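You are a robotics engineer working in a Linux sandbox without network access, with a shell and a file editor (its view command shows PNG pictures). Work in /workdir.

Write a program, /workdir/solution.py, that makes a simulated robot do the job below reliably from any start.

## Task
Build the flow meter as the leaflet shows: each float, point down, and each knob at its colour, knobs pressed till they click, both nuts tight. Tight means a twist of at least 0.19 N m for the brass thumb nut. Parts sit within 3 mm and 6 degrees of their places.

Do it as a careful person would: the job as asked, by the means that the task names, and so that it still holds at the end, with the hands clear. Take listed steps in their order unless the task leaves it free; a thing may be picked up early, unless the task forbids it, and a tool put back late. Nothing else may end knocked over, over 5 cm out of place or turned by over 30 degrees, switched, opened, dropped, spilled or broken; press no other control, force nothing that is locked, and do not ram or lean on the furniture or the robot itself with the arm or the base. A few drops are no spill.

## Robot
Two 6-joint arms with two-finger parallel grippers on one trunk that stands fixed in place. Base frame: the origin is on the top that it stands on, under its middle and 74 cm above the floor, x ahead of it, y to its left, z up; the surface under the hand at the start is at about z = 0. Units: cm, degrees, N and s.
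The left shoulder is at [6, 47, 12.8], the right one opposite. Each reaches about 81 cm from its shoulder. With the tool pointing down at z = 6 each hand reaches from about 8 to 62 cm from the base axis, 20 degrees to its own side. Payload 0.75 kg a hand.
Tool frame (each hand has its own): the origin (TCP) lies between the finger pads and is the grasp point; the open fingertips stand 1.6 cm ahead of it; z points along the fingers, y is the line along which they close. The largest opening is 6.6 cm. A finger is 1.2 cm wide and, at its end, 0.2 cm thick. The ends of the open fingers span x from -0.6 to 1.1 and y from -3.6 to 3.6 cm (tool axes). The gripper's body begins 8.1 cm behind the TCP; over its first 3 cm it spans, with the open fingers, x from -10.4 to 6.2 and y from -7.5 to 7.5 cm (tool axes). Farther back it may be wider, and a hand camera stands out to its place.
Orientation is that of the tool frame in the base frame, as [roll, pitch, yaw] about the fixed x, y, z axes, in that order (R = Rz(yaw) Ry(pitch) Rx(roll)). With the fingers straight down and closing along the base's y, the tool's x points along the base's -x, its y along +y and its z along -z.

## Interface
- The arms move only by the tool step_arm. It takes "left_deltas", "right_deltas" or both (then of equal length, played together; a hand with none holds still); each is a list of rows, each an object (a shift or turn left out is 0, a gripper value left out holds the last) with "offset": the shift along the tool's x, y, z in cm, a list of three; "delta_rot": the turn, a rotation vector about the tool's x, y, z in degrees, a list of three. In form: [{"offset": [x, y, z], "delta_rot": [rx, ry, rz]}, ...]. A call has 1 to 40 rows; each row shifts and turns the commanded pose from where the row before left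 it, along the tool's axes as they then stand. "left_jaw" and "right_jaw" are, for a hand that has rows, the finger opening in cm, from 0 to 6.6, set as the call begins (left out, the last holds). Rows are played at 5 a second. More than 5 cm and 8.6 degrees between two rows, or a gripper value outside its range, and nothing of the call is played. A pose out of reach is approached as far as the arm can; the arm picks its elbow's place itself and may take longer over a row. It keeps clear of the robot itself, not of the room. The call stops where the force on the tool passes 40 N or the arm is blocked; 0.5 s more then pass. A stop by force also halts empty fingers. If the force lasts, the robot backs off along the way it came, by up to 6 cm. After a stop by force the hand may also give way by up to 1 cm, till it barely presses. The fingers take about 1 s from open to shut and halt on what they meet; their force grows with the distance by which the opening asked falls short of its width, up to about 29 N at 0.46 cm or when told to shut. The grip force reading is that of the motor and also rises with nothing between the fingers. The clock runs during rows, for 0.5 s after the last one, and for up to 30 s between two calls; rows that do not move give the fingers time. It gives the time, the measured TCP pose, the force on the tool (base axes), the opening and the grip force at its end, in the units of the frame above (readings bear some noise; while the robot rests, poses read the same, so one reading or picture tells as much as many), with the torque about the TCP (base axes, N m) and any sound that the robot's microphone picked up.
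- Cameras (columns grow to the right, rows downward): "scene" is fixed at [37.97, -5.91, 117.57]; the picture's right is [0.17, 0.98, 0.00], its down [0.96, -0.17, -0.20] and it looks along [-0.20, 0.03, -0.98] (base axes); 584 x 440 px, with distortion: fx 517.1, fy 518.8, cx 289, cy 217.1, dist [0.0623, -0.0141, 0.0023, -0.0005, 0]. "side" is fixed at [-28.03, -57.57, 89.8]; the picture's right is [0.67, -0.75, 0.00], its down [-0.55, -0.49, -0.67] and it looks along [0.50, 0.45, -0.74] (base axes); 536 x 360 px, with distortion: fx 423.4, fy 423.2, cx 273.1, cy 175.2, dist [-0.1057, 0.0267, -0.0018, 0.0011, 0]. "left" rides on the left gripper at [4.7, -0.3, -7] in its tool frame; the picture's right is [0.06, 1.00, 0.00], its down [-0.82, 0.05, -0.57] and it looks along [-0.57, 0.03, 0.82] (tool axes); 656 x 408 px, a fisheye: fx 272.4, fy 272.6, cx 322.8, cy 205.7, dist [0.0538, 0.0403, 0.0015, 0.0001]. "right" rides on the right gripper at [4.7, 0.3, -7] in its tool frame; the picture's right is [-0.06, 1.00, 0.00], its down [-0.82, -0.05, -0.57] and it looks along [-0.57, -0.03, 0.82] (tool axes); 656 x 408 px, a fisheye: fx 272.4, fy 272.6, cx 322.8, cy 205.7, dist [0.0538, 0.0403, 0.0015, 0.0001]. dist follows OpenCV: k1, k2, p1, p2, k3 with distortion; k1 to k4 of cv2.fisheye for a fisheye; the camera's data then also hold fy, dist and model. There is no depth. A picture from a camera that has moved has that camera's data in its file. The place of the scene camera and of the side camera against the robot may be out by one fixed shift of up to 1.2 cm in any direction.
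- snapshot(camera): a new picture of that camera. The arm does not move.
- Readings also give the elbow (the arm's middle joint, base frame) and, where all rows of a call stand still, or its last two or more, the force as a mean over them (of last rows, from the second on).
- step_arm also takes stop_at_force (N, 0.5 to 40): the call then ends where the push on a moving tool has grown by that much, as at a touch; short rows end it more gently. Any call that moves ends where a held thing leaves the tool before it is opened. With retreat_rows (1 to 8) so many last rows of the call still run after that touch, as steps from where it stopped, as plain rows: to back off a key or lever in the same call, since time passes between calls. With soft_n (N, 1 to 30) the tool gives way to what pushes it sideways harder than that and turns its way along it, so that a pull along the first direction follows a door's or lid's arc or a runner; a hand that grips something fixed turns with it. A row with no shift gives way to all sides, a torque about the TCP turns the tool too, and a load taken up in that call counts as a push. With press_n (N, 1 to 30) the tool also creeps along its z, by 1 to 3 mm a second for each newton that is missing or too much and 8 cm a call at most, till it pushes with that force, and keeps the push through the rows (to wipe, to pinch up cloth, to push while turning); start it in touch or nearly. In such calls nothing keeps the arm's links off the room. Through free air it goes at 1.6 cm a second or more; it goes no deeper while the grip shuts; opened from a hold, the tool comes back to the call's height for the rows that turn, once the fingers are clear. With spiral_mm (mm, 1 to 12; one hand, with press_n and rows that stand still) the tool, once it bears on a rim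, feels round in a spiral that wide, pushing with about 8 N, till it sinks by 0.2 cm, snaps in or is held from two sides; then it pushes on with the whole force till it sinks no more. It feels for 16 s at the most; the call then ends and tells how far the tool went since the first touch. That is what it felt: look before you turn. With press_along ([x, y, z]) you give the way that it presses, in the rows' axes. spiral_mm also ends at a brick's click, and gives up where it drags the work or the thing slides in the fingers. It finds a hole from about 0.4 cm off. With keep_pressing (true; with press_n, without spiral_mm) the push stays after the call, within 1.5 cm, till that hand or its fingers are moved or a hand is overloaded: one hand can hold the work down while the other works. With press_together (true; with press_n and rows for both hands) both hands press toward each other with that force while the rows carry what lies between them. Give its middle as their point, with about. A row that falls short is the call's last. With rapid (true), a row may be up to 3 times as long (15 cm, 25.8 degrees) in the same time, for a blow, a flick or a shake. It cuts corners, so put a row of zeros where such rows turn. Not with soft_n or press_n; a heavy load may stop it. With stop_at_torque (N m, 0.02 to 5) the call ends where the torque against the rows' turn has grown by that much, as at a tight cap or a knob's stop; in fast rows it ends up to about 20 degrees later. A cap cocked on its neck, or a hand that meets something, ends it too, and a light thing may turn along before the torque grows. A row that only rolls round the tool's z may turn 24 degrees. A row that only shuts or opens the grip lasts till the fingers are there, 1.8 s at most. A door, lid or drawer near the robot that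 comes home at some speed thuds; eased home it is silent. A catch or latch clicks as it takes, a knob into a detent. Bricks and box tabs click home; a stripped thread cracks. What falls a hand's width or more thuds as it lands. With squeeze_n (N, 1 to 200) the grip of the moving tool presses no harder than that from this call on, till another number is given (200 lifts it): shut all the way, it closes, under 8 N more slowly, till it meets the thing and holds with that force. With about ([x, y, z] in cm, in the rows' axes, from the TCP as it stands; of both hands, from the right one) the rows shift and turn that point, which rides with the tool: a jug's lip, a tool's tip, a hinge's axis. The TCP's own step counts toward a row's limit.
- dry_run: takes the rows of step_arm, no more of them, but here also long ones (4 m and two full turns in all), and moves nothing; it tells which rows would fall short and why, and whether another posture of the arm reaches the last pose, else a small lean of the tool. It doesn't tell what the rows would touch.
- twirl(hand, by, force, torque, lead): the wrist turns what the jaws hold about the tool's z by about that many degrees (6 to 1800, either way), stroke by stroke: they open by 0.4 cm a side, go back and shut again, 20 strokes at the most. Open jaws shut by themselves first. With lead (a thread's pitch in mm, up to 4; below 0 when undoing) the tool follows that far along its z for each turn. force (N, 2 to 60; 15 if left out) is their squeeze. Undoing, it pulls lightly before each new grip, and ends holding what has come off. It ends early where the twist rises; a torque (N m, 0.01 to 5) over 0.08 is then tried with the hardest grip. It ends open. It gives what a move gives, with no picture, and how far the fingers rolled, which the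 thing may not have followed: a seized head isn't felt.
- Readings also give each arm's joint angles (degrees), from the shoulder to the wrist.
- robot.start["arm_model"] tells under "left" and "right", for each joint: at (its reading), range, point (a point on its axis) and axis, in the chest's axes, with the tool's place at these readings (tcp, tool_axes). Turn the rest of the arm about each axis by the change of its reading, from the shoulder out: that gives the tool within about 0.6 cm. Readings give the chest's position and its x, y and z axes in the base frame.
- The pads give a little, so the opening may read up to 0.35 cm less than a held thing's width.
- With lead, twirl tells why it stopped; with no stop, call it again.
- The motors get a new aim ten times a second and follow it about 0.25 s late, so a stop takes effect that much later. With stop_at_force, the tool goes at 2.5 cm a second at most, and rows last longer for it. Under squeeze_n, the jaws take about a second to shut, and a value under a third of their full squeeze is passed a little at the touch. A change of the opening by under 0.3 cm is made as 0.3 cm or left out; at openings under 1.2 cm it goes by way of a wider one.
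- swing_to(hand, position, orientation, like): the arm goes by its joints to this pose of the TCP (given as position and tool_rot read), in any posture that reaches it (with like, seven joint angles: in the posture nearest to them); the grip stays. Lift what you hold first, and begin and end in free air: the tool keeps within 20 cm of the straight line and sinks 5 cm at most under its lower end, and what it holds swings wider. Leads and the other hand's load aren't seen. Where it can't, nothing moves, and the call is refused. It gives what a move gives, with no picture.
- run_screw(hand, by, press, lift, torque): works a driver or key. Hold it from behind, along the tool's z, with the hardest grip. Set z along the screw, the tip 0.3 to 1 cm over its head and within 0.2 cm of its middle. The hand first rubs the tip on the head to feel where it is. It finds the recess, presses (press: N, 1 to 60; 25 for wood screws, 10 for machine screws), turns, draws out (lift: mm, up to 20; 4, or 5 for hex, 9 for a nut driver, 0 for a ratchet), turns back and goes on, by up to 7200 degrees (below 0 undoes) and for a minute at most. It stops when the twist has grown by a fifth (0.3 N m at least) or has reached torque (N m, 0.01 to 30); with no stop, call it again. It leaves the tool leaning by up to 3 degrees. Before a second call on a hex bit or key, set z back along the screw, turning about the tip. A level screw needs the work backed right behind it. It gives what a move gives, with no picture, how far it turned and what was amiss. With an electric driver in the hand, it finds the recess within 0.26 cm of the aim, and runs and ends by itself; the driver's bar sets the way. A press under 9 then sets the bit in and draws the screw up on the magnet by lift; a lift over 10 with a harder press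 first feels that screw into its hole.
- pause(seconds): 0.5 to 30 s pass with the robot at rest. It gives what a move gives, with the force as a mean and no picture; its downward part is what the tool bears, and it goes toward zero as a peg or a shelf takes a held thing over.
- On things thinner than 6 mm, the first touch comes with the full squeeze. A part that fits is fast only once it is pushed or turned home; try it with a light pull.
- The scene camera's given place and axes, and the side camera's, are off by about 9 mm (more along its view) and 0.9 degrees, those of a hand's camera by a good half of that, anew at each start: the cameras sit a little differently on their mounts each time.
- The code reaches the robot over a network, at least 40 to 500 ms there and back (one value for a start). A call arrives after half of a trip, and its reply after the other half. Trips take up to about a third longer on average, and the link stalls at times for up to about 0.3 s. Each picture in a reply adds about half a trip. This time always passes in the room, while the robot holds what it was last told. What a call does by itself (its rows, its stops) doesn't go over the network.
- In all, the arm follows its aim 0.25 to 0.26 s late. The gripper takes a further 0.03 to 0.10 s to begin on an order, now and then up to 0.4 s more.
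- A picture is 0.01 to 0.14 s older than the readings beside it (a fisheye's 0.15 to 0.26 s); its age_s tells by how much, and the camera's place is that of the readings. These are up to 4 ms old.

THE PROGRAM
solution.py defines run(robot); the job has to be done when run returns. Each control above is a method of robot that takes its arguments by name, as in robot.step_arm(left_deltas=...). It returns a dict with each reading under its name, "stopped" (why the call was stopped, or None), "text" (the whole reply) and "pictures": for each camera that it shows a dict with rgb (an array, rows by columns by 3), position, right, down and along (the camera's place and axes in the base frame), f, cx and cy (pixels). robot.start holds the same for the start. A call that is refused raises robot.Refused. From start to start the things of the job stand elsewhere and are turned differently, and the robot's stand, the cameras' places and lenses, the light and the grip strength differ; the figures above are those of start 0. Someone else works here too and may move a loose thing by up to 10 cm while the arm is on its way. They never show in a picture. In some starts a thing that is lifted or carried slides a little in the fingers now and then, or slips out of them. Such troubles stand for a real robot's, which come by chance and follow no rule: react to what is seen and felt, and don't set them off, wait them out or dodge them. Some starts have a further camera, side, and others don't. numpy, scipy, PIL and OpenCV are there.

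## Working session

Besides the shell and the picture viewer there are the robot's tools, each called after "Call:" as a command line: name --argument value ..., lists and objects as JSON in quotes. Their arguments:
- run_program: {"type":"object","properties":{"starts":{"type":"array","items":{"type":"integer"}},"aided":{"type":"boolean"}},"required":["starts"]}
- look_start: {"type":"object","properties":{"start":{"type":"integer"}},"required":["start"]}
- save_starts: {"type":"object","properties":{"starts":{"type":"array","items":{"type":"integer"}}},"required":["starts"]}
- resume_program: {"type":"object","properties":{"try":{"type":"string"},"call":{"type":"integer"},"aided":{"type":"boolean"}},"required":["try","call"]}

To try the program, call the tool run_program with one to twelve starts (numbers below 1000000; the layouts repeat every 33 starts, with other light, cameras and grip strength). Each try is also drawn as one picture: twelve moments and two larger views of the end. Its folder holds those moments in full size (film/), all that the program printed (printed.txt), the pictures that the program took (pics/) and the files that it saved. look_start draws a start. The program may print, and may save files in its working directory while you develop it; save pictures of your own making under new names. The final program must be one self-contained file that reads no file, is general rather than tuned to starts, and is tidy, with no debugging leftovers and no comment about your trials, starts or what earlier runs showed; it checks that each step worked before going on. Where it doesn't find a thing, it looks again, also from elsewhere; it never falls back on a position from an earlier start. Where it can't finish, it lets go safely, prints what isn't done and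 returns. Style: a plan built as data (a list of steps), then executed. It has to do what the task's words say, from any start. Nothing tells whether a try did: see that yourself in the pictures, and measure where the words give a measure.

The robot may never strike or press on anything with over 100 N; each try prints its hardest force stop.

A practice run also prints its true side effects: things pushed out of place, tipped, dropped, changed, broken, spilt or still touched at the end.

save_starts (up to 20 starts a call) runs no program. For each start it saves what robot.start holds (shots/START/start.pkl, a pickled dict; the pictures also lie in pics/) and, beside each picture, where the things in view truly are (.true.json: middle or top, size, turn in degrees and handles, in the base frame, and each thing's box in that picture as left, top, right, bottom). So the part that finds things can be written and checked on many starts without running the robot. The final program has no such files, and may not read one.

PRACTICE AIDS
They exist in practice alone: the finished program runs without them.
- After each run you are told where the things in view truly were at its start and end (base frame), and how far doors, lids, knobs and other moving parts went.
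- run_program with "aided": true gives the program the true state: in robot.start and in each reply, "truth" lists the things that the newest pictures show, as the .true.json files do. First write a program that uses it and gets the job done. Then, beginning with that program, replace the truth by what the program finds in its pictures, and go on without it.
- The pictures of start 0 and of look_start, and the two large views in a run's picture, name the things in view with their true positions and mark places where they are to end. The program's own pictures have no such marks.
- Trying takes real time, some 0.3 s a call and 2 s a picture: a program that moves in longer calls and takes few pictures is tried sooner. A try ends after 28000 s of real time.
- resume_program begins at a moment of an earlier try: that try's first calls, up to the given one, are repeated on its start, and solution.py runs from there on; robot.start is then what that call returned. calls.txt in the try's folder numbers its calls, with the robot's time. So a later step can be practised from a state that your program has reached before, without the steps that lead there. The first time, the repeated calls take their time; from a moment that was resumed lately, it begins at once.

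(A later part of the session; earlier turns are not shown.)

```bash
cd /workdir; cat src/80_skills.py
```

```text
# ---------------------------------------------------------------- seeing parts from the hand

@dataclass
class Load:
    """A held part, its pose in the tool's frame, and the opening at which it is held."""
    part: Thing
    pose: np.ndarray
    width: float


def rack_of(bench, part):
    return next(rack for rack in bench.things if any(shape is part.shape for shape, _ in RACKED.get(rack.shape, ())))


def locate(bench, view, part, shift, least):
    """A resting part's pose as one picture shows it. One that stands in a rack is located by the rack."""
    hiders = solids_of(bench.standing(part))
    if part.state == "racked":
        rack = rack_of(bench, part)
        found = fit(rack.shape, rack.pose, [view], play_of((shift, shift, 0.05), (0.1, 0.1, 1)), solids_of(bench.standing(rack)), 300)
        log(f"  rack {found.support:.2f}/{found.count:.0f} {twist_of(inverse(rack.pose) @ found.pose)}")
        if found.support > 0.55:
            guess = found.pose @ inverse(rack.pose) @ part.pose
            found = fit(part.shape, guess, [view], play_of((0.05, 0.05, 0.03), 1), hiders)
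            log(f"  {part.shape.name} {found.support:.2f}/{found.count:.0f} {twist_of(inverse(part.pose) @ found.pose)}")
            return found.pose if found.count else guess
    found = fit(part.shape, part.pose, [view], resting_play(part.shape, part.pose, shift, 3), hiders, 300)
    log(f"  {part.shape.name} {found.support:.2f}/{found.count:.0f} {twist_of(inverse(part.pose) @ found.pose)}", part, found.pose)
    if found.support < least * part.shape.clarity:
        raise Lost(f"the {part.shape.name} is not where it was")
    return found.pose if found.support > 0.4 * part.shape.clarity else part.pose


def check_way_round(bench, view, part):
    """Makes sure that a small part, whose ends look much alike from afar, is not taken by its foot for its top."""
    as_thought, reversed_ = (fit(part.shape, where, [view], resting_play(part.shape, where, 0.25, 4), solids_of(bench.standing(part)), 400)
                             for where in (part.pose, part.shape.flipped(part.pose)))
    log(f"  way round {as_thought.support:.2f}/{as_thought.count:.0f} {reversed_.support:.2f}/{reversed_.count:.0f} {reversed_.evidence - as_thought.evidence:.1f}")
    if reversed_.evidence > as_thought.evidence + 2:
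        part.pose = reversed_.pose
        raise Trouble(f"the {part.shape.name} is the other way round")


def centred(shape, grip):
    """A part's pose in the tool's frame once the pads have set it straight between them."""
    across = unit(Y - grip[:3, 2] * grip[1, 2]) if shape.is_round else grip[:3, 0] * np.sign(grip[1, 0])
    straight = pose(PAD, turn(np.cross(across, Y), np.degrees(1))) @ pose(-PAD) @ grip
    return shifted(straight, -straight[1, 3] * Y)


def swung_by(grip, angle):
    return pose(PAD, turn(Y, angle)) @ pose(-PAD) @ grip


def sight_load(bench, view, arm):
    """Corrects the held part's pose in the tool's frame; it may have slid down or swung between the pads."""
    load, hiders = arm.load, solids_of(bench.standing())
    feel_load(arm)
    if load.part.shape is PLATE:  # seen edge on, it shows neither slide nor swing
        return
    down = unit(-view.tool[2, :3] * [1, 0, 1])
    plumb = pose(PAD, np.array([np.cross(Y, down), Y, down]).T)
    shape = replace(STOPPER, paint=ANY) if load.part.shape is STOPPER else load.part.shape  # dark in the hand's shadow

    def fitted(slid, swung, along=0.25, swing=3.0):
        grip = shifted(swung_by(load.pose, swung), slid * down)
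        spread = play_of((0.08, 0.04, along), (0.3, swing, 0.3), inverse(grip) @ plumb)
        return fit(shape, view.tool @ grip, [view], spread, hiders, 500)

    near = fitted(0, 0, 0.06, 1.5)
    far = best_of(fitted(slid, 0) for slid in (-0.5, 0, 0.5, 1, 1.5))
    if max(near.support, far.support) < 0.5:
        far = best_of([far, *(fitted(slid, swung, 0.3, 4) for slid in (0, 0.8) for swung in range(-60, 61, 10))])
    for found in (near, far):
        log(f"  load {found.support:.2f}/{found.count:.0f} {twist_of(inverse(view.tool @ plumb) @ found.pose @ inverse(load.pose) @ plumb)} w {arm.opening}", load.part, found.pose)
    found = far if far.score > near.score + 0.1 else near
    if found.support > min(0.45, 0.2 + 2 * near.support):
        load.pose = inverse(view.tool) @ found.pose


def has_slipped(arm):
    return arm.opening < 0.3 * arm.load.width


def feel_load(arm):
    if has_slipped(arm):
        raise Lost(f"the {arm.load.part.shape.name} has slipped out of the fingers")


def sight_meter_again(bench, view):
    """The correction that takes the meter to where this picture shows it."""
    hiders = solids_of([*bench.standing(bench.meter), *bench.held(*bench.arms)])
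    found = fit(METER, bench.meter.pose, [view], play_of(0.12 if view.arm.load else 0.25, 0.3), hiders, 300)
    log(f"  meter {found.support:.2f}/{found.count:.0f} {twist_of(inverse(bench.meter.pose) @ found.pose)}")
    return found.pose @ inverse(bench.meter.pose) if found.support > 0.5 else pose()


# ---------------------------------------------------------------- picking and placing

TIP = np.array([0.2, 0, FINGERTIP])


def raised(arm, tool, height):
    """Joint angles for a tool pose lifted by a height."""
    q = arm.joints_for(shifted(tool, height * Z))
    if arm.leeway(q) < 0:
        raise Trouble(f"the {arm.side} arm can't reach")
    return q


def rise(bench, arm, least=1.0):
    """Lifts the hand straight up till it is clear, with what it holds or with the fingers shut."""
    heights = np.arange(least, 16, 0.5)
    q = arm.joints_for(pose(heights[:, None] * Z) @ arm.pose)
    balls = np.vstack([bench.balls(arm), hand_balls(arm.opening if arm.load else 0)])
    gaps = np.where(arm.leeway(q) > 2, bench.space(arm, balls, added=[bench.unseen]).clearance(q), -9)
    if gaps.max() > -9:
        enough = min(gaps.max() - 0.01, 2.0 if arm.load else 1.0)
        arm.slide(shifted(arm.pose, heights[np.argmax(gaps > enough)] * Z), learn=0)


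def draw_from_foot(arm):
    """Draws a part that reaches into the drum round the arm's foot out of it, where it would catch on the way up."""
    balls = filling(arm.load.part.shape, arm.pose @ arm.load.pose)
    away = (balls[:, :3] - arm.shoulder) * [1, 1, 0]
    within = DRUM_RADIUS + balls[:, 3] - norm(away, axis=1)
    if within.max() > 1:
        arm.slide(shifted(arm.pose, within.max() * unit(away[within.argmax()]) + 0.6 * Z), step=0.4)


def pick(bench, move):
    part, arm = move.part, move.arm
    part.pose = move.start
    bench.travel(arm, raised(arm, part.pose @ inverse(move.grip), LIFT), move.opening)
    view = bench.look(arm)
    part.pose = locate(bench, view, part, 0.3, 0.45)
    if part.shape in LOOSE and part.shape is not STOPPER:
        check_way_round(bench, view, part)
    goal = part.pose @ inverse(move.grip)
    arm.slide(shifted(goal, 1.5 * Z))
    arm.settle(shifted(goal, 1.5 * Z), 0.2)
    arm.slide(goal, step=0.4)
    arm.settle(goal, 0.12)
    part.pose = locate(bench, bench.look(arm), part, 0.15, 0.2)
    arm.grip(0)
    log(f"  grip off {twist_of(inverse(move.grip) @ inverse(arm.pose) @ part.pose)} width {arm.opening} force {arm.reply[arm.side + '_gripper_force']}")
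    if arm.opening < 0.12:
        raise Lost(f"the grip missed the {part.shape.name}")
    part.state, arm.load = "held", Load(part, centred(part.shape, inverse(arm.pose) @ part.pose), arm.opening)
    draw_from_foot(arm)
    arm.slide(shifted(arm.pose, LIFT * Z))
    sight_load(bench, bench.look(arm), arm)
    if bench.space(arm, bench.balls(arm)).clearance(arm.joints[None])[0] < 0.3:
        rise(bench, arm)


def height_over(arm, goal):
    """How far the held part is above a pose."""
    return (arm.pose @ arm.load.pose)[2, 3] - goal[2, 3]


def over(arm, goal, height):
    """The tool's pose that holds the part at a height above a pose."""
    return shifted(goal, height * Z) @ inverse(arm.load.pose)


def suited(bench, arm, place):
    """The place, turned as suits the present grip best."""
    part = arm.load.part
    costs = put_costs(bench, arm, part, place, arm.load.pose[None])[0]
    if not np.isfinite(costs).any():
        raise Trouble(f"the {part.shape.name} is held awkwardly")
    return replace(place, pose=alike(part.shape, place.pose)[costs.argmin()])


def line_up(bench, arm, place):
    """Brings the held part down over its place by stages; gives the place as the hand's camera sees it."""
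    bench.travel(arm, raised(arm, over(arm, place.pose, 0), place.entry + 2.5))
    for height in (1.0, 0.3):
        view, grip = bench.look(arm), arm.load.pose
        sight_load(bench, view, arm)
        if norm(twist_of(inverse(grip) @ arm.load.pose) / [0.3, 0.3, 0.3, 4, 4, 4]) > 1:
            return line_up(bench, arm, suited(bench, arm, place))
        goal = (sight_meter_again(bench, view) if place.entry else pose()) @ place.pose
        arm.slide(over(arm, goal, place.entry + height), step=0.4)
    return goal


def bear_down(arm, goal, height, force=2.5):
    """Lowers the held part to a height over a pose with a light force (N); tells whether it got there."""
    for _ in range(5):
        above = height_over(arm, goal) - height
        if above > 0:
            arm.push(-force * Z, arm.load.pose[:3, 3], min(above + 0.05, 0.3))
            report(arm, goal, f"borne {force}")
        if height_over(arm, goal) - height > above - 0.06:
            break
    return height_over(arm, goal) < height


def enter(bench, arm, goal, entry):
    """Sets the part's foot into or over what takes it."""
    depth = min(entry, 0.75)
    for attempt in range(6):
        arm.settle(over(arm, goal, entry + 0.25), 0.06, arm.load.pose[:3, 3])
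        report(arm, goal, "settled")
        arm.slide(over(arm, goal, entry - depth), step=0.3, learn=0)
        report(arm, goal, "plunged")
        if not bear_down(arm, goal, entry - 0.6 * depth) and attempt % 3 == 2:
            arm.send([arm.command], press_n=8, spiral_mm=3)
            report(arm, goal, "spiral")
        if height_over(arm, goal) < entry - 0.6 * depth:
            return
        arm.slide(over(arm, goal, entry + 0.8), learn=0)
        sight_load(bench, bench.look(arm), arm)
    raise Trouble(f"the {arm.load.part.shape.name} does not go in")


def lower_home(bench, arm, goal):
    """Takes the part the rest of the way down to its seat."""
    if height_over(arm, goal) > 0.5:
        arm.slide(over(arm, goal, 0.1), learn=0)
        report(arm, goal, "lowered")
    if not bear_down(arm, goal, 0.1) and not bear_down(arm, goal, 0.25, 6):
        arm.push(-1 * Z, arm.load.pose[:3, 3])
    if abs(height_over(arm, goal)) > 0.45:
        sight_load(bench, bench.look(arm), arm)
    if height_over(arm, goal) > 0.45:
        raise Trouble(f"the {arm.load.part.shape.name} does not come to rest on its seat")


def let_go(arm, where, state, aside=(0, 0, 0)):
    part = arm.load.part
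    feel_load(arm)
    step = arm.joints_for(shifted(arm.pose, aside)) - arm.joints
    arm.play([arm.corrected(arm.command) + step + SLACK * np.clip(step / 0.1, -1, 1)], release_opening(part.shape))
    part.pose, part.state, arm.load = where, state, None


def set_down(bench, arm, place):
    """Stands or lays the held part on the mat."""
    goal = line_up(bench, arm, place)
    arm.settle(over(arm, goal, 0.25), 0.15)
    arm.slide(over(arm, goal, -0.05), step=0.2, learn=0)
    bear_down(arm, goal, -0.1, 1.5)
    report(arm, goal, "down")
    let_go(arm, goal, "loose")
    rise(bench, arm)


def insert(bench, arm, step, place):
    goal = line_up(bench, arm, place)
    enter(bench, arm, goal, place.entry)
    if not step.fall:
        lower_home(bench, arm, goal)
    report(arm, goal, "release")
    let_go(arm, goal @ inverse(place.pose) @ step.seat_in(bench.meter), "released", place.aside)
    rise(bench, arm)


def report(arm, seat, what):
    heard = [line for line in arm.reply["text"].splitlines() if line.startswith(("heard", "the ", "stopped"))]
    rel = twist_of(inverse(seat) @ arm.pose @ arm.load.pose)[:5] if arm.load else apply(inverse(seat) @ arm.pose, TIP)
    log(f"  {what} {rel} F {arm.reply[arm.side + '_contact_force']} {arm.opening} {heard or ''}")


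# ---------------------------------------------------------------- the backing plate

def post_witness(bench, witness, where):
    """Sends a free hand to where its camera has the back of the plate at this pose, or else its face, in view."""
    options = postures_facing(witness, apply(where, 2.5 * Z), np.arange(0, 61, 10.0), np.arange(18, 34, 3.0))
    space = bench.space(witness, hand_balls(0), added=[Thing(PLATE, where), bench.unseen])
    options = options[space.clearance(options) > 2.8]
    if not len(options):
        raise Trouble("the free hand can't get a view of the slot")
    rays = (inverse(bench.meter.pose) @ witness.tool_at(options) @ witness.mount)[:, :3, 3] - (SLOT_X, 0, DECK)
    back, up = unit(rays[:, :2])[:, 0], unit(rays)[:, 2]
    best = np.argmin(np.abs(np.maximum(back, -0.5 * back) - 0.68) + np.abs(up - 0.52) + norm(rays, axis=1) / 100
                     + np.abs(options[:, 3]) / 500)
    log(f"  witness {len(options)} {options[best]} ray {rays[best]}")
    bench.travel(witness, options[best], 0)


def sight_plate(bench, arm, skew):
    """Corrects the held plate's pose by the other hand's camera, to which the meter seems moved by skew."""
    view = bench.look(bench.other(arm))
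    feel_load(arm)
    guess, hiders = skew @ arm.pose @ arm.load.pose, solids_of(bench.standing())
    spread = play_of((0.1, 0.1, 0.3), (2.5, 0.4, 0.4), pose(apply(inverse(arm.load.pose), PAD)))
    near, far = (fit(PLATE, shifted(guess, -slid * Z), [view], spread, hiders, 1500) for slid in (0, 0.9))
    found = far if far.score > near.score + 0.05 else near
    log(f"  plate {found.support:.2f}/{found.count:.0f} {twist_of(inverse(guess) @ found.pose)}", arm.load.part, inverse(skew) @ found.pose)
    if found.support > 0.4:
        arm.load.pose = inverse(skew @ arm.pose) @ found.pose


def left_corner(bench, arm):
    """The held plate's lower left corner in the meter's frame."""
    corners = apply(inverse(bench.meter.pose) @ arm.pose @ arm.load.pose, [(0, -7, 0), (0, 7, 0)])
    return corners[corners[:, 1].argmax()]


def slot_in(bench, arm, step, place):
    """Sets the slanted plate's low corner into the slot and draws it to the slot's end, so that the rest falls in."""
    back, left = bench.meter.pose[:3, :2].T
    bench.travel(arm, raised(arm, over(arm, place.pose, 0), place.entry + 2.5))
    post_witness(bench, bench.other(arm), place.pose)
    skew = sight_meter_again(bench, bench.look(bench.other(arm)))
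    for behind, short in ((0, 0.35), (0, 0.35), (-0.1, 0.5), (0.1, 0.5), (-0.2, 0.35), (0.2, 0.35)):
        start = shifted(place.pose, behind * back - short * left)
        sight_plate(bench, arm, skew)
        arm.slide(over(arm, start, place.entry + 0.5), step=0.4)
        sight_plate(bench, arm, skew)
        arm.settle(over(arm, start, place.entry + 0.25), 0.06, arm.load.pose[:3, 3])
        log(f"  settled {left_corner(bench, arm)}")
        arm.slide(over(arm, start, -0.15), step=0.3, learn=0)
        sight_plate(bench, arm, skew)
        log(f"  plunged {left_corner(bench, arm)}")
        if left_corner(bench, arm)[2] < DECK - 0.35:
            break
        arm.slide(shifted(arm.pose, 1.5 * Z), learn=0)
    else:
        raise Trouble("the backing plate does not go into its slot")
    for draw in (0.4, 0.65, 0.9):
        if left_corner(bench, arm)[1] < 7.2:
            arm.slide(over(arm, shifted(place.pose, draw * left), -0.25), step=0.3, learn=0)
            log(f"  drawn {left_corner(bench, arm)}")
            bear_down(arm, place.pose, 0.1, 1.5)
    let_go(arm, step.seat_in(bench.meter), "released", place.aside)
    rise(bench, arm)


def leans_back(bench, arm, plate):
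    post_witness(bench, arm, plate.pose)
    view = bench.look(arm)
    seat = sight_meter_again(bench, view) @ plate.pose
    spread, hiders = play_of((0.05, 0.08, 0.05), (0.3, 1, 0.3)), solids_of(bench.standing(plate))
    found = best_of(fit(PLATE, seat @ pose(R=turn(Y, lean)), [view], spread, hiders, 400) for lean in (0, 3))
    log(f"  lean {found.support:.2f}/{found.count:.0f} {twist_of(inverse(seat) @ found.pose)}", plate, plate.pose @ inverse(seat) @ found.pose)
    return found.support > 0.4 and twist_of(inverse(seat) @ found.pose)[4] > 1.5


def nudge(bench, arm, plate, depth):
    """Brings the shut fingertips from behind to a depth within where the plate's back is when it stands upright."""
    back, balls = plate.pose[:3, 0], hand_balls(0)
    yaw, lean, roll, y = grid(np.arange(105, 256, 15), np.arange(30, 71, 10), np.arange(0, 360, 15), (-5.5, 0, 5.5))
    tools = plate.pose @ pose(X + y[:, None] * Y + 7 * Z, downward(yaw, lean) @ turn(Z, roll)) @ pose(-TIP)
    gaps = (solids_of([plate]).distance(apply(tools, balls[:, :3]), 9.0) - balls[:, 3]).min(1)
    tools = (pose(-(gaps + depth)[:, None] * back) @ tools)[gaps > 0.52]
    q = arm.joints_for(np.array([shifted(tools, 1.5 * back), tools]))
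    room = bench.space(arm, balls, [plate]).clearance(np.where(arm.leeway(q)[..., None] > 4, q, np.nan)).min(0)
    best = np.argmax(np.minimum(room, 0.8) - np.nan_to_num(np.abs(q[0, :, 3:]) @ [1, 0, 0.3]) / 300)
    if room[best] < 0.2:
        raise Trouble("no hand can get at the backing plate")
    bench.travel(arm, q[0, best], 0)
    for away in (0.8, 0.4, 0):
        arm.slide(shifted(tools[best], away * back), step=0.2)
    log(f"  nudge room {room[best]:.2f} {q[0, best]} {(arm.pose - tools[best])[:3, 3]} {apply(inverse(plate.pose) @ arm.pose, TIP)}")
    arm.slide(shifted(tools[best], 2 * back))


def stand_upright(bench, plate):
    """Looks whether the plate has come to lean back in its slot, and if so tips it forward."""
    arm = min(bench.arms, key=lambda arm: norm(arm.shoulder - plate.middle))
    bench.park(bench.other(arm))
    for depth in (0.0, 0.15, 0.3, 0.45):
        if not leans_back(bench, arm, plate):
            return
        nudge(bench, arm, plate, depth)
    raise Trouble("the backing plate leans back in its slot")


# ---------------------------------------------------------------- pressing knobs and tightening nuts

def hand_over(bench, part, height, opening, leans):
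    """The arm, and its joint angles, that best put the fingertips at a height on a placed part's axis."""
    grips = pose(FINGERTIP * Z) @ inverse(pose(height * Z, downward(0, leans)))
    costs = np.array([hold_costs(bench, arm, part, Place(part.pose), grips, opening, 2.5) for arm in bench.arms])
    if not np.isfinite(costs).any():
        raise Trouble(f"no hand can get at the {part.shape.name}")
    k, g, s = np.unravel_index(costs.argmin(), costs.shape)
    bench.park(bench.other(bench.arms[k]))
    return bench.arms[k], alike(part.shape, part.pose)[s] @ inverse(grips[g])


def click(bench, knob):
    """Presses a knob with the shut fingertips till it is heard to click."""
    arm, tool = hand_over(bench, knob, knob.shape.height + 0.6, 0, np.arange(-45, 46, 7.5))
    tool = shifted(tool, apply(tool, FINGERTIP * Z) - apply(tool, TIP))
    bench.travel(arm, raised(arm, tool, 1.2), 0)
    arm.settle(tool, 0.15, TIP)
    arm.sounds.clear()
    for force in (6, 16, 22, 26, 30, 34, 38, 42):
        arm.push(-force * Z, TIP, 0.5 if force < 10 else 0)
        report(arm, knob.pose, f"press {force}")
        if arm.sounds:
            break
    rise(bench, arm)
    if not arm.sounds:
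        raise Trouble(f"the {knob.shape.name} does not click")


STROKE = 140  # to either side of the wrist's middle
PITCH = 0.1
BEARING_TWIST, TIGHT_TWIST, AIMED_TWIST = 0.08, 0.19, 0.24  # N m


def tighten(bench, nut):
    """Runs a nut down its rod in strokes of the wrist, and goes on in small steps once it bears."""
    arm, tool = hand_over(bench, nut, 0.75, pick_opening(NUT), [0])
    tool = arm.tool_at(arm.joints_for(tool) * (1 - ROLL) - STROKE * ROLL)
    bench.travel(arm, raised(arm, tool, 2.5), pick_opening(NUT))
    seen = sight_nut(bench, arm, nut)
    tool[:2, 3] = seen[:2]
    arm.slide(tool, step=0.4)
    free_turn = 360 * (seen[2] - nut.pose[2, 3] - 0.13) / PITCH
    frictions, twists, bearing_grips = [0.09] * 3, [0.0] * 3, 0
    for _ in range(16):
        arm.settle(tool, 0.08)
        arm.grip(0)
        small_steps = 0
        if free_turn > 2 * STROKE:
            frictions.append(arm.roll(2 * STROKE))
            free_turn -= 2 * STROKE
        while arm.joints[5] < STROKE - 5 and small_steps < 10 and sorted(twists)[-3] < AIMED_TWIST:
            bearing = max(twists[-4:]) > BEARING_TWIST
            small_steps += bearing
            twists.append(arm.roll(min(5 if bearing else 35, STROKE - arm.joints[5])) - np.median(frictions))
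        arm.grip(pick_opening(NUT))
        log(f"  stroke {arm.joints[5]:.0f} {frictions[3:]} {np.round(twists[-14:], 2)} {apply(inverse(nut.pose) @ arm.pose, FINGERTIP * Z)}")
        bearing_grips += small_steps > 6
        if sorted(twists)[-3] >= AIMED_TWIST or bearing_grips == 5:
            break
        arm.roll(-STROKE - arm.joints[5])
    rise(bench, arm, 2.0)
    if sight_nut(bench, arm, nut)[2] > nut.pose[2, 3] + 0.2 or sorted(twists)[-3] < TIGHT_TWIST:
        raise Trouble("a nut does not come tight")


def sight_nut(bench, arm, nut):
    guess = shifted(nut.pose, 0.3 * Z)
    found = fit(NUT, guess, [bench.look(arm)], play_of((0.12, 0.12, 0.35), 0.5), solids_of(bench.standing(nut)), 600)
    log(f"  nut {found.support:.2f}/{found.count:.0f} {found.pose[:3, 3] - nut.pose[:3, 3]}", nut, found.pose)
    if found.support < 0.4:
        nut.state = "loose"
        raise Lost("a nut is not on its rod")
    return found.pose[:3, 3]
```

```bash
cd /workdir; cat src/35_shapes.py src/40_models.py src/52_finder.py
```

```text
# ---------------------------------------------------------------- the things

# Weights of red, green and blue whose sum is higher inside an edge than outside; ANY takes any contrast.
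ANY = np.zeros(3)
BRIGHT = np.array([0.3, 0.4, 0.3])
GREY = np.array([0.8, -1.4, 0.6])
PAINTS = {"red": np.array([1, -0.7, -0.3]), "yellow": np.array([0.5, 0.5, -1]), "blue": np.array([-0.8, -0.2, 1])}


def ring(x, y, z, radius, paint, count=20):
    """Samples of an edge, in rows of point, tangent, outward direction and paint."""
    out = turn(Z, (np.arange(count) + 0.5) * 360 / count) @ X
    return np.hstack([(x, y, z) + radius * out, np.cross(Z, out), out, np.tile(paint, (count, 1))])


def band(z, radius, count):
    """Samples of both edges of a thin dark line round a turned part."""
    edges = [ring(0, 0, z + 0.04 * side, radius, -BRIGHT, count) for side in (1, -1)]
    edges[0][:, 6:9], edges[1][:, 6:9] = Z, -Z
    return np.vstack(edges)


def line(a, b, outward, paint, count):
    along = np.subtract(b, a)
    points = a + along * (np.arange(count)[:, None] + 0.5) / count
    return np.hstack([points, np.tile([*unit(along), *outward, *paint], (count, 1))])


def rectangle(x0, x1, y0, y1, z, paint, corner=0.3, spacing=0.7):
    across, along = int((x1 - x0) / spacing) + 1, int((y1 - y0) / spacing) + 1
    return np.vstack(
        [line((x, y0 + corner, z), (x, y1 - corner, z), s * X, paint, along) for x, s in ((x0, -1), (x1, 1))]
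        + [line((x0 + corner, y, z), (x1 - corner, y, z), s * Y, paint, across) for y, s in ((y0, -1), (y1, 1))])


@dataclass(eq=False)
class Shape:
    """What a thing fills, and the edges that show it.

    A part also has a paint that sets its outline off, a tint by which it is
    searched for, and holds: the points at which the pads may take it. Its
    clarity tells how well its edges show from afar. A turned part has a
    profile of (z, radius) points; the others are blocks.
    """
    name: str
    solids: list
    edges: np.ndarray = field(default_factory=lambda: np.zeros((0, 12)))
    paint: np.ndarray = None
    tint: str = None
    holds: tuple = ()
    profile: np.ndarray = None
    is_clear: bool = False
    clarity: float = 1.0

    @property
    def height(self):
        return max(solid[2] + solid[5] for solid in self.solids)

    @property
    def width(self):
        return 2 * max(solid[3] for solid in self.solids)

    @property
    def is_round(self):
        return self.profile is not None

    @property
    def middle(self):
        return self.height / 2 * Z

    @property
    def is_reversible(self):
        """Whether it is a plain rod, of which either end may be the top."""
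        return self.is_round and len(self.profile) == 2

    def flipped(self, where):
        return where @ pose(self.height * Z, turn(X, 180))

    @cached_property
    def lying(self):
        """The poses in which the part can rest on its side, with its middle over the origin."""
        z, r = self.profile.T if self.is_round else ((0, self.height), (self.width / 2,) * 2)
        corners = np.float32([*zip(z, r), *zip(z, np.negative(r))])
        hull = cv2.convexHull(corners)[:, 0]
        poses = []
        for a, b in zip(hull, np.roll(hull, -1, 0)):
            axial, radial = unit(b - a)[::-1] * [1, -1]
            if norm(b - a) > 0.8 and radial > 0.5:
                R = turn(Y, np.degrees(np.arccos(-axial)))
                poses.append(pose(-(R @ self.middle) * [1, 1, 0] + (axial * a[0] + radial * a[1]) * Z, R))
        return poses

    def outline(self, eye):
        """The edge samples that face an eye at this point of the thing's frame."""
        edges = self.edges
        if not self.is_clear:
            edges = edges[~hidden(Solids([(pose(), self.solids)]), edges[:, :3], eye, -0.04)]
        if self.paint is None:
            return edges
        if self.is_round and abs(unit(eye - self.middle)[2]) < 0.45:  # the rings on its ends are seen edge on
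            edges = edges[edges[:, 8] != 0]
        if not self.is_round:
            return np.vstack([edges, self.block_edges(eye)])
        rim = self.silhouette(eye)
        beside = rim[:, :3] + 0.08 * rim[:, 6:9]
        ray = beside[:, None] + unit(beside - eye)[:, None] * np.arange(-5, 5, 0.1)[:, None]
        radius = np.interp(ray[..., 2], *self.profile.T, left=-1, right=-1)
        return np.vstack([edges, rim[~(norm(ray[..., :2], axis=-1) < radius).any(1)]])

    def block_edges(self, eye):
        middle, half, axes = np.array(self.solids[0][:3]), np.array(self.solids[0][3:6]), np.eye(3)
        rows = [np.zeros((0, 12))]
        for a, b in itertools.combinations(range(3), 2):
            along = max(half[3 - a - b] - 0.4, 0.05) * axes[3 - a - b]
            for s, t in itertools.product((1, -1), repeat=2):
                faces_seen = int(s * (eye - middle)[a] > half[a]) + int(t * (eye - middle)[b] > half[b])
                if faces_seen == 1 or faces_seen and self.paint is ANY:
                    out = s * axes[a] + t * axes[b]
                    corner = middle + half * out
                    rows.append(line(corner - along, corner + along, out, self.paint, int(4 * along.max()) + 1))
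        return np.vstack(rows)

    def silhouette(self, eye):
        z, r = np.vstack([(self.profile[0, 0], 0), self.profile, (self.profile[-1, 0], 0)]).T
        normals = unit(np.stack([np.diff(z), -np.diff(r)], -1))
        bearing, far = np.degrees(np.arctan2(eye[1], eye[0])), np.hypot(*eye[:2]) + 1e-6
        rows = []
        for k, (radial, axial) in enumerate(normals):
            cosine = (r[k] - axial * (eye[2] - z[k]) / max(radial, 1e-9)) / far
            if radial > 0.1 and abs(cosine) < 1:
                for side in (1, -1):
                    out = turn(Z, bearing + side * np.degrees(np.arccos(cosine))) @ X
                    rows.append(line(r[k] * out + z[k] * Z, r[k + 1] * out + z[k + 1] * Z, radial * out + axial * Z,
                                     self.paint, int(3.5 * (z[k + 1] - z[k]) ** 0.8) + 1))
            if k:
                corner = ring(0, 0, z[k], r[k], self.paint, int(10 + 22 * r[k]))
                faces = [n[0] * corner[:, 6:9] + n[1] * Z for n in normals[k - 1:k + 1]]
                facing = [(face * (eye - corner[:, :3])).sum(1) for face in faces]
                corner[:, 6:9] = unit(faces[0] * np.abs(facing[1])[:, None] + faces[1] * np.abs(facing[0])[:, None])
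                rows.append(corner[facing[0] * facing[1] < 0])
        return np.vstack(rows)


def hidden(solids, points, eye, margin):
    """Whether solids, grown by the margin, stand between the points and the eye."""
    if not len(points):
        return np.zeros(0, bool)
    steps = np.append(np.arange(0.3 + 3 * max(margin, 0), 6, 0.25), np.arange(6, 22, 0.45))
    ray = eye - points
    steps = np.minimum(steps, norm(ray, axis=1, keepdims=True))
    return (solids.distance(points[:, None] + unit(ray)[:, None] * steps[..., None], 1.0) < margin).any(1)


def turned(name, profile, paint, tint, holds, edges=(), **traits):
    walls = zip(profile, profile[1:])
    solids = [post(0, 0, max(r0, r1), z0, z1) for (z0, r0), (z1, r1) in walls if z1 > z0]
    edges = np.vstack([np.zeros((0, 12)), *edges])
    return Shape(name, solids, edges, paint, tint, tuple((0, 0, z) for z in holds), np.array(profile, float), **traits)


@dataclass(eq=False)
class Thing:
    shape: Shape
    pose: np.ndarray
    state: str = "fixed"  # or, of a part: racked, loose, held, released (on its seat, unchecked), placed, missing

    @property
    def middle(self):
        return apply(self.pose, self.shape.middle)


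def solids_of(things):
    return Solids([(thing.pose, thing.shape.solids) for thing in things])


COLOUR_Y = {"red": 4.6, "yellow": 0.0, "blue": -4.6}
DECK, KNOB_DECK, KNOB_X, SLOT_X, ROD_Y, ROD_TOP = 3.5, 2.515, -4.2, 1.73, 8.6, 15.05
WHITE = GREY + BRIGHT

METER = Shape(
    "meter",
    [block(-6.7, 3.4, -11.85, 11.85, 0, 0.6), block(-2, 2.8, -9.8, 9.8, 0, DECK), block(-6.2, -2, -7.2, 7.2, 0, KNOB_DECK)]
    + [post(KNOB_X, y, 0.3, KNOB_DECK, DECK + 0.5) for y in COLOUR_Y.values()]
    + [block(2.8, 5.0, y - 0.4, y + 0.4, 1.3, 2.5) for y in COLOUR_Y.values()]
    + [post(0, y, 0.3, DECK, ROD_TOP) for y in (ROD_Y, -ROD_Y)],
    np.vstack(
        [ring(KNOB_X, y, KNOB_DECK, radius, side * PAINTS[colour])
         for colour, y in COLOUR_Y.items() for radius, side in ((1.482, 1), (1.093, -1))]
        + [ring(0, y, DECK, 1.421, PAINTS[colour]) for colour, y in COLOUR_Y.items()]
        + [rectangle(-2, 2.805, -9.778, 9.778, DECK, BRIGHT),
           line((-6.183, -6.8, KNOB_DECK), (-6.183, 6.8, KNOB_DECK), -X, BRIGHT, 20)]
        + [line((-5.9, s * 7.16, KNOB_DECK), (-2.6, s * 7.16, KNOB_DECK), s * Y, BRIGHT, 6) for s in (1, -1)]))
METER_BLOCKS = Shape("meter without its foot plate", METER.solids[1:])

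FINGERS = Shape("open fingers", [], np.vstack([
    line(np.multiply(a, mirror), np.multiply(b, mirror), np.multiply(outward, mirror), -BRIGHT, count)
    for mirror in ((1, 1, 1), (1, -1, 1)) for a, b, outward, count in (
        ((0.70, 3.293, 1.5), (0.01, 3.290, 1.5), (0, -1, 0.3), 8),
        ((0.926, 3.658, 1.2), (1.544, 4.906, -1.8), (1, 0.3, 0.3), 18),
        ((-0.218, 3.321, 1.2), (-1.933, 3.800, -3.5), (-0.3, -1, 0), 18))]))

LEAFLET = Shape("leaflet", [block(0.55 * z - 0.2, 18, -21.4, 21.4, z, z + 3) for z in range(0, 27, 3)])

TUBE_RACK = Shape("tube rack", [block(-7.8, 2.2, -8.2, 8.2, 0, 2.4, 0.6)], np.vstack(
    [rectangle(-7.81, 2.21, -8.21, 8.21, 2.4, WHITE, 0.8)]
    + [ring(-5.8, y, 2.4, 0.685, -BRIGHT, 14) for y in (5.5, 0, -5.5)]))
SLEEVE_RACK = Shape("sleeve rack", [block(-5, 5, -10.4, 10.4, 0, 2.2, 0.6)], np.vstack(
    [rectangle(-5.01, 5.01, -10.42, 10.42, 2.2, WHITE, 0.8)]
    + [ring(-3.22, y, 2.2, 0.7, -BRIGHT, 14) for y in (4.4, 0, -4.4)]))

KNOBS = {colour: turned(colour + " knob", [(0, 1), (1.66, 1), (1.8, 0.86)], paint, colour, [1.1, 0.7],
                        [ring(0, 0, 0, 0.33, -BRIGHT, 20)])
         for colour, paint in PAINTS.items()}
FLOATS = {colour: turned(colour + " float", [(0, 0.23), (0.5, 0.625), (2.13, 0.625), (2.2, 0.58)], paint, colour,
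                         [1.85, 1.2, 0.85], [ring(0, 0, 0, 0.23, BRIGHT, 12)])
          for colour, paint in PAINTS.items()}
STOPPER = turned("stopper", [(0, 0.67), (0.85, 0.67), (0.85, 1.15), (1.7, 1.15), (1.7, 0.43), (4.15, 0.42), (4.6, 0.32)],
                 WHITE, "light", [1.4, 3.3])
NUT = turned("nut", [(0, 0.57), (0.45, 0.57), (0.45, 0.97), (1.4, 0.97)], PAINTS["yellow"], "yellow", [1.0, 0.65],
             [*(ring(0, 0, z, 0.32, -BRIGHT, 16) for z in (0, 1.4)), ring(0, 0, 1.4, 0.97, PAINTS["yellow"], 30)])
SLEEVE = turned("sleeve", [(0, 0.65), (8.5, 0.65)], ANY, "light", [7.2], [ring(0, 0, 8.5, 0.31, -BRIGHT, 12)], clarity=0.8)
TUBE = turned("tube", [(0, 1), (9, 1)], ANY, "light", [7.6],
              [band(2, 1.02, 6), band(4.5, 1.02, 10), band(7, 1.02, 24), ring(0, 0, 9, 0.71, -BRIGHT, 20)],
              is_clear=True, clarity=0.48)
PLATE = Shape("backing plate", [block(-0.2, 0.2, -7, 7, 0, 9.4)], paint=ANY, tint="light", clarity=0.65,
              holds=tuple((0, side * y, 8.75) for side in (1, -1) for y in (1.0, 1.3, 1.6, 2.2, 3.1, 5.5)))
BAR = Shape("head bar", [block(-2.2, 2.2, -9.8, 9.8, 0, 1.6)],
            np.vstack([ring(0, y, 1.6, 0.54, -BRIGHT, 12) for y in COLOUR_Y.values()]
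                      + [ring(0, y, 1.6, 0.37, -BRIGHT, 10) for y in (ROD_Y, -ROD_Y)]),
            -BRIGHT, "dark", ((0, 0, 1.0),))

# What the racks always hold, and the holes in which a small part may stand.
RACKED = {TUBE_RACK: [(TUBE, flat(0, y, 0.6)) for y in (5.5, 0, -5.5)],
          SLEEVE_RACK: [(SLEEVE, flat(0, y, 0.65)) for y in (8.8, -8.8)] + [(PLATE, flat(3.8, 0, 0.6))]}
HOLES = {TUBE_RACK: [(shape, flat(-5.8, y, 1.5)) for y in (5.5, 0, -5.5) for shape in FLOATS.values()],
         SLEEVE_RACK: [(STOPPER, flat(-3.2, y, 1.35)) for y in (4.4, 0, -4.4)]}
LOOSE = [*KNOBS.values(), *FLOATS.values(), STOPPER, STOPPER, STOPPER, NUT, NUT]


# ---------------------------------------------------------------- finding the parts

SURE = 0.68  # the support from which a find is not doubted
DEBUG = 0


def resting_play(shape, where, shift, turns):
    """How far a part that rests on something may be off: along the table, and about the vertical."""
    upright = abs(where[2, 2]) > 0.99
    rocking = 0.3 if upright else turns / 2
    yawing = 0 if shape.is_round and upright else turns
    return play_of((shift, shift, 0.06), (rocking, rocking, yawing), pose(shape.middle, where[:3, :3].T))


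def best_fit(shape, guesses, views, hiders, shift, turns=12):
    """The best fit of a resting part, begun from the most promising of these poses."""
    promise = []
    for guess in guesses:
        sights = sights_of(shape, guess, views, hiders)
        if sights:
            poses, scores = likely_poses(sights, guess, resting_play(shape, guess, shift, turns), 250)
            promise.append((scores[0], poses[0]))
    return best_of(fit(shape, where, views, resting_play(shape, where, shift / 2, turns / 2), hiders)
                   for _, where in sorted(promise, key=lambda pair: -pair[0])[:1 + len(guesses) // 8])


def floor_at(spot, solids):
    """The spot, moved to the top on which a part would rest there."""
    heights = np.arange(0.05, 4, 0.1)
    return spot * [1, 1, 0] + 0.1 * Z * np.sum(solids.distance(spot * [1, 1, 0] + heights[:, None] * Z, 1.0) < 0)


class Finder:
    """Gathers the poses in which a map's pictures seem to show the sought parts, apart from the standing things."""

    def __init__(self, survey, sought, standing, seats):
        self.survey, self.sought, self.hiders = survey, sought, solids_of(standing)
        self.nooks = seats + [(shape, rack.pose @ where) for rack in standing if rack.shape in RACKED
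                              for shape, where in RACKED[rack.shape] + HOLES[rack.shape]]
        self.options, self.spots = [], {}
        tints = [part.shape.tint for part in sought]
        for tint in sorted(set(tints), key=lambda tint: tint == "light"):
            if tint == "light":
                survey.leave_out([rack for rack in standing if rack.shape in RACKED])
            self.spots[tint] = [floor_at(spot, self.hiders) for spot in survey.blobs(tint, 4 + tints.count(tint))]

    def consider(self, shape, guesses, shift):
        views = nearest_views(self.survey.views, apply(guesses[0], shape.middle), 3)
        found = best_fit(shape, guesses, views, self.hiders, shift)
        found = replace(found, support=found.support / shape.clarity)
        log(f"    option {shape.name} {found.support:.2f}/{found.count:.0f} {apply(found.pose, shape.middle)} t{tilt_of(found.pose):.0f}") if DEBUG else 0
        if found.support > 0.55 and (shape.is_clear or self.survey.tint_inside(shape, found.pose, views, self.hiders) > 0.35):
            self.options.append((Thing(shape, found.pose, "loose"), found))

    def chosen(self, least=0.0):
        """The best of the options that have this much support: one for each part, and one for each spot."""
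        things, wanted = [], [part.shape for part in self.sought]
        for thing, found in sorted(self.options, key=lambda option: -option[1].score * (6 + max(option[1].pose[2, 2], 0))):
            if found.support > least and thing.shape in wanted and all(are_apart(thing, other) for other in things):
                things.append(thing)
                wanted.remove(thing.shape)
        return things

    def try_upright(self, shape):
        for where in (where for kind, where in self.nooks if kind is shape):
            self.consider(shape, [where], 0.1)
        for spot in self.spots[shape.tint] if shape in LOOSE else ():
            self.consider(shape, [pose(spot)], 0.45)

    def try_fallen(self, shape):
        sure = self.chosen(SURE)
        for spot in self.spots[shape.tint] if shape in LOOSE else ():
            if all(norm((thing.middle - spot)[:2]) > 1.2 for thing in sure):
                self.consider(shape, [flat(*spot, yaw) @ rest for rest in shape.lying for yaw in range(0, 360, 30)], 0.6)
        for where in self.survey.ridges(shape) if shape.is_reversible else ():
            self.consider(shape, [where], 0.6)

    def try_beneath(self, shape):
        """Looks round where a part was last known, for one that stands where its tint does not give it away."""
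        for part in self.sought:
            if part.shape is shape and shape.is_round and shape.tint == "light" and part.pose[:2, 3].any():
                for x, y in zip(*grid(*[np.arange(-3, 4, 1.2)] * 2)):
                    self.consider(shape, [pose(floor_at(part.middle + (x, y, 0), self.hiders))], 0.4)

    def find(self):
        for attempt in (self.try_upright, self.try_fallen, self.try_beneath):
            lacking = Counter(part.shape for part in self.sought) - Counter(thing.shape for thing in self.chosen(SURE))
            for shape in lacking:
                attempt(shape)
        return self.chosen()


def are_apart(a, b):
    return min(solids_of([b]).distance(a.middle, 9.0), solids_of([a]).distance(b.middle, 9.0)) > 0.3
```

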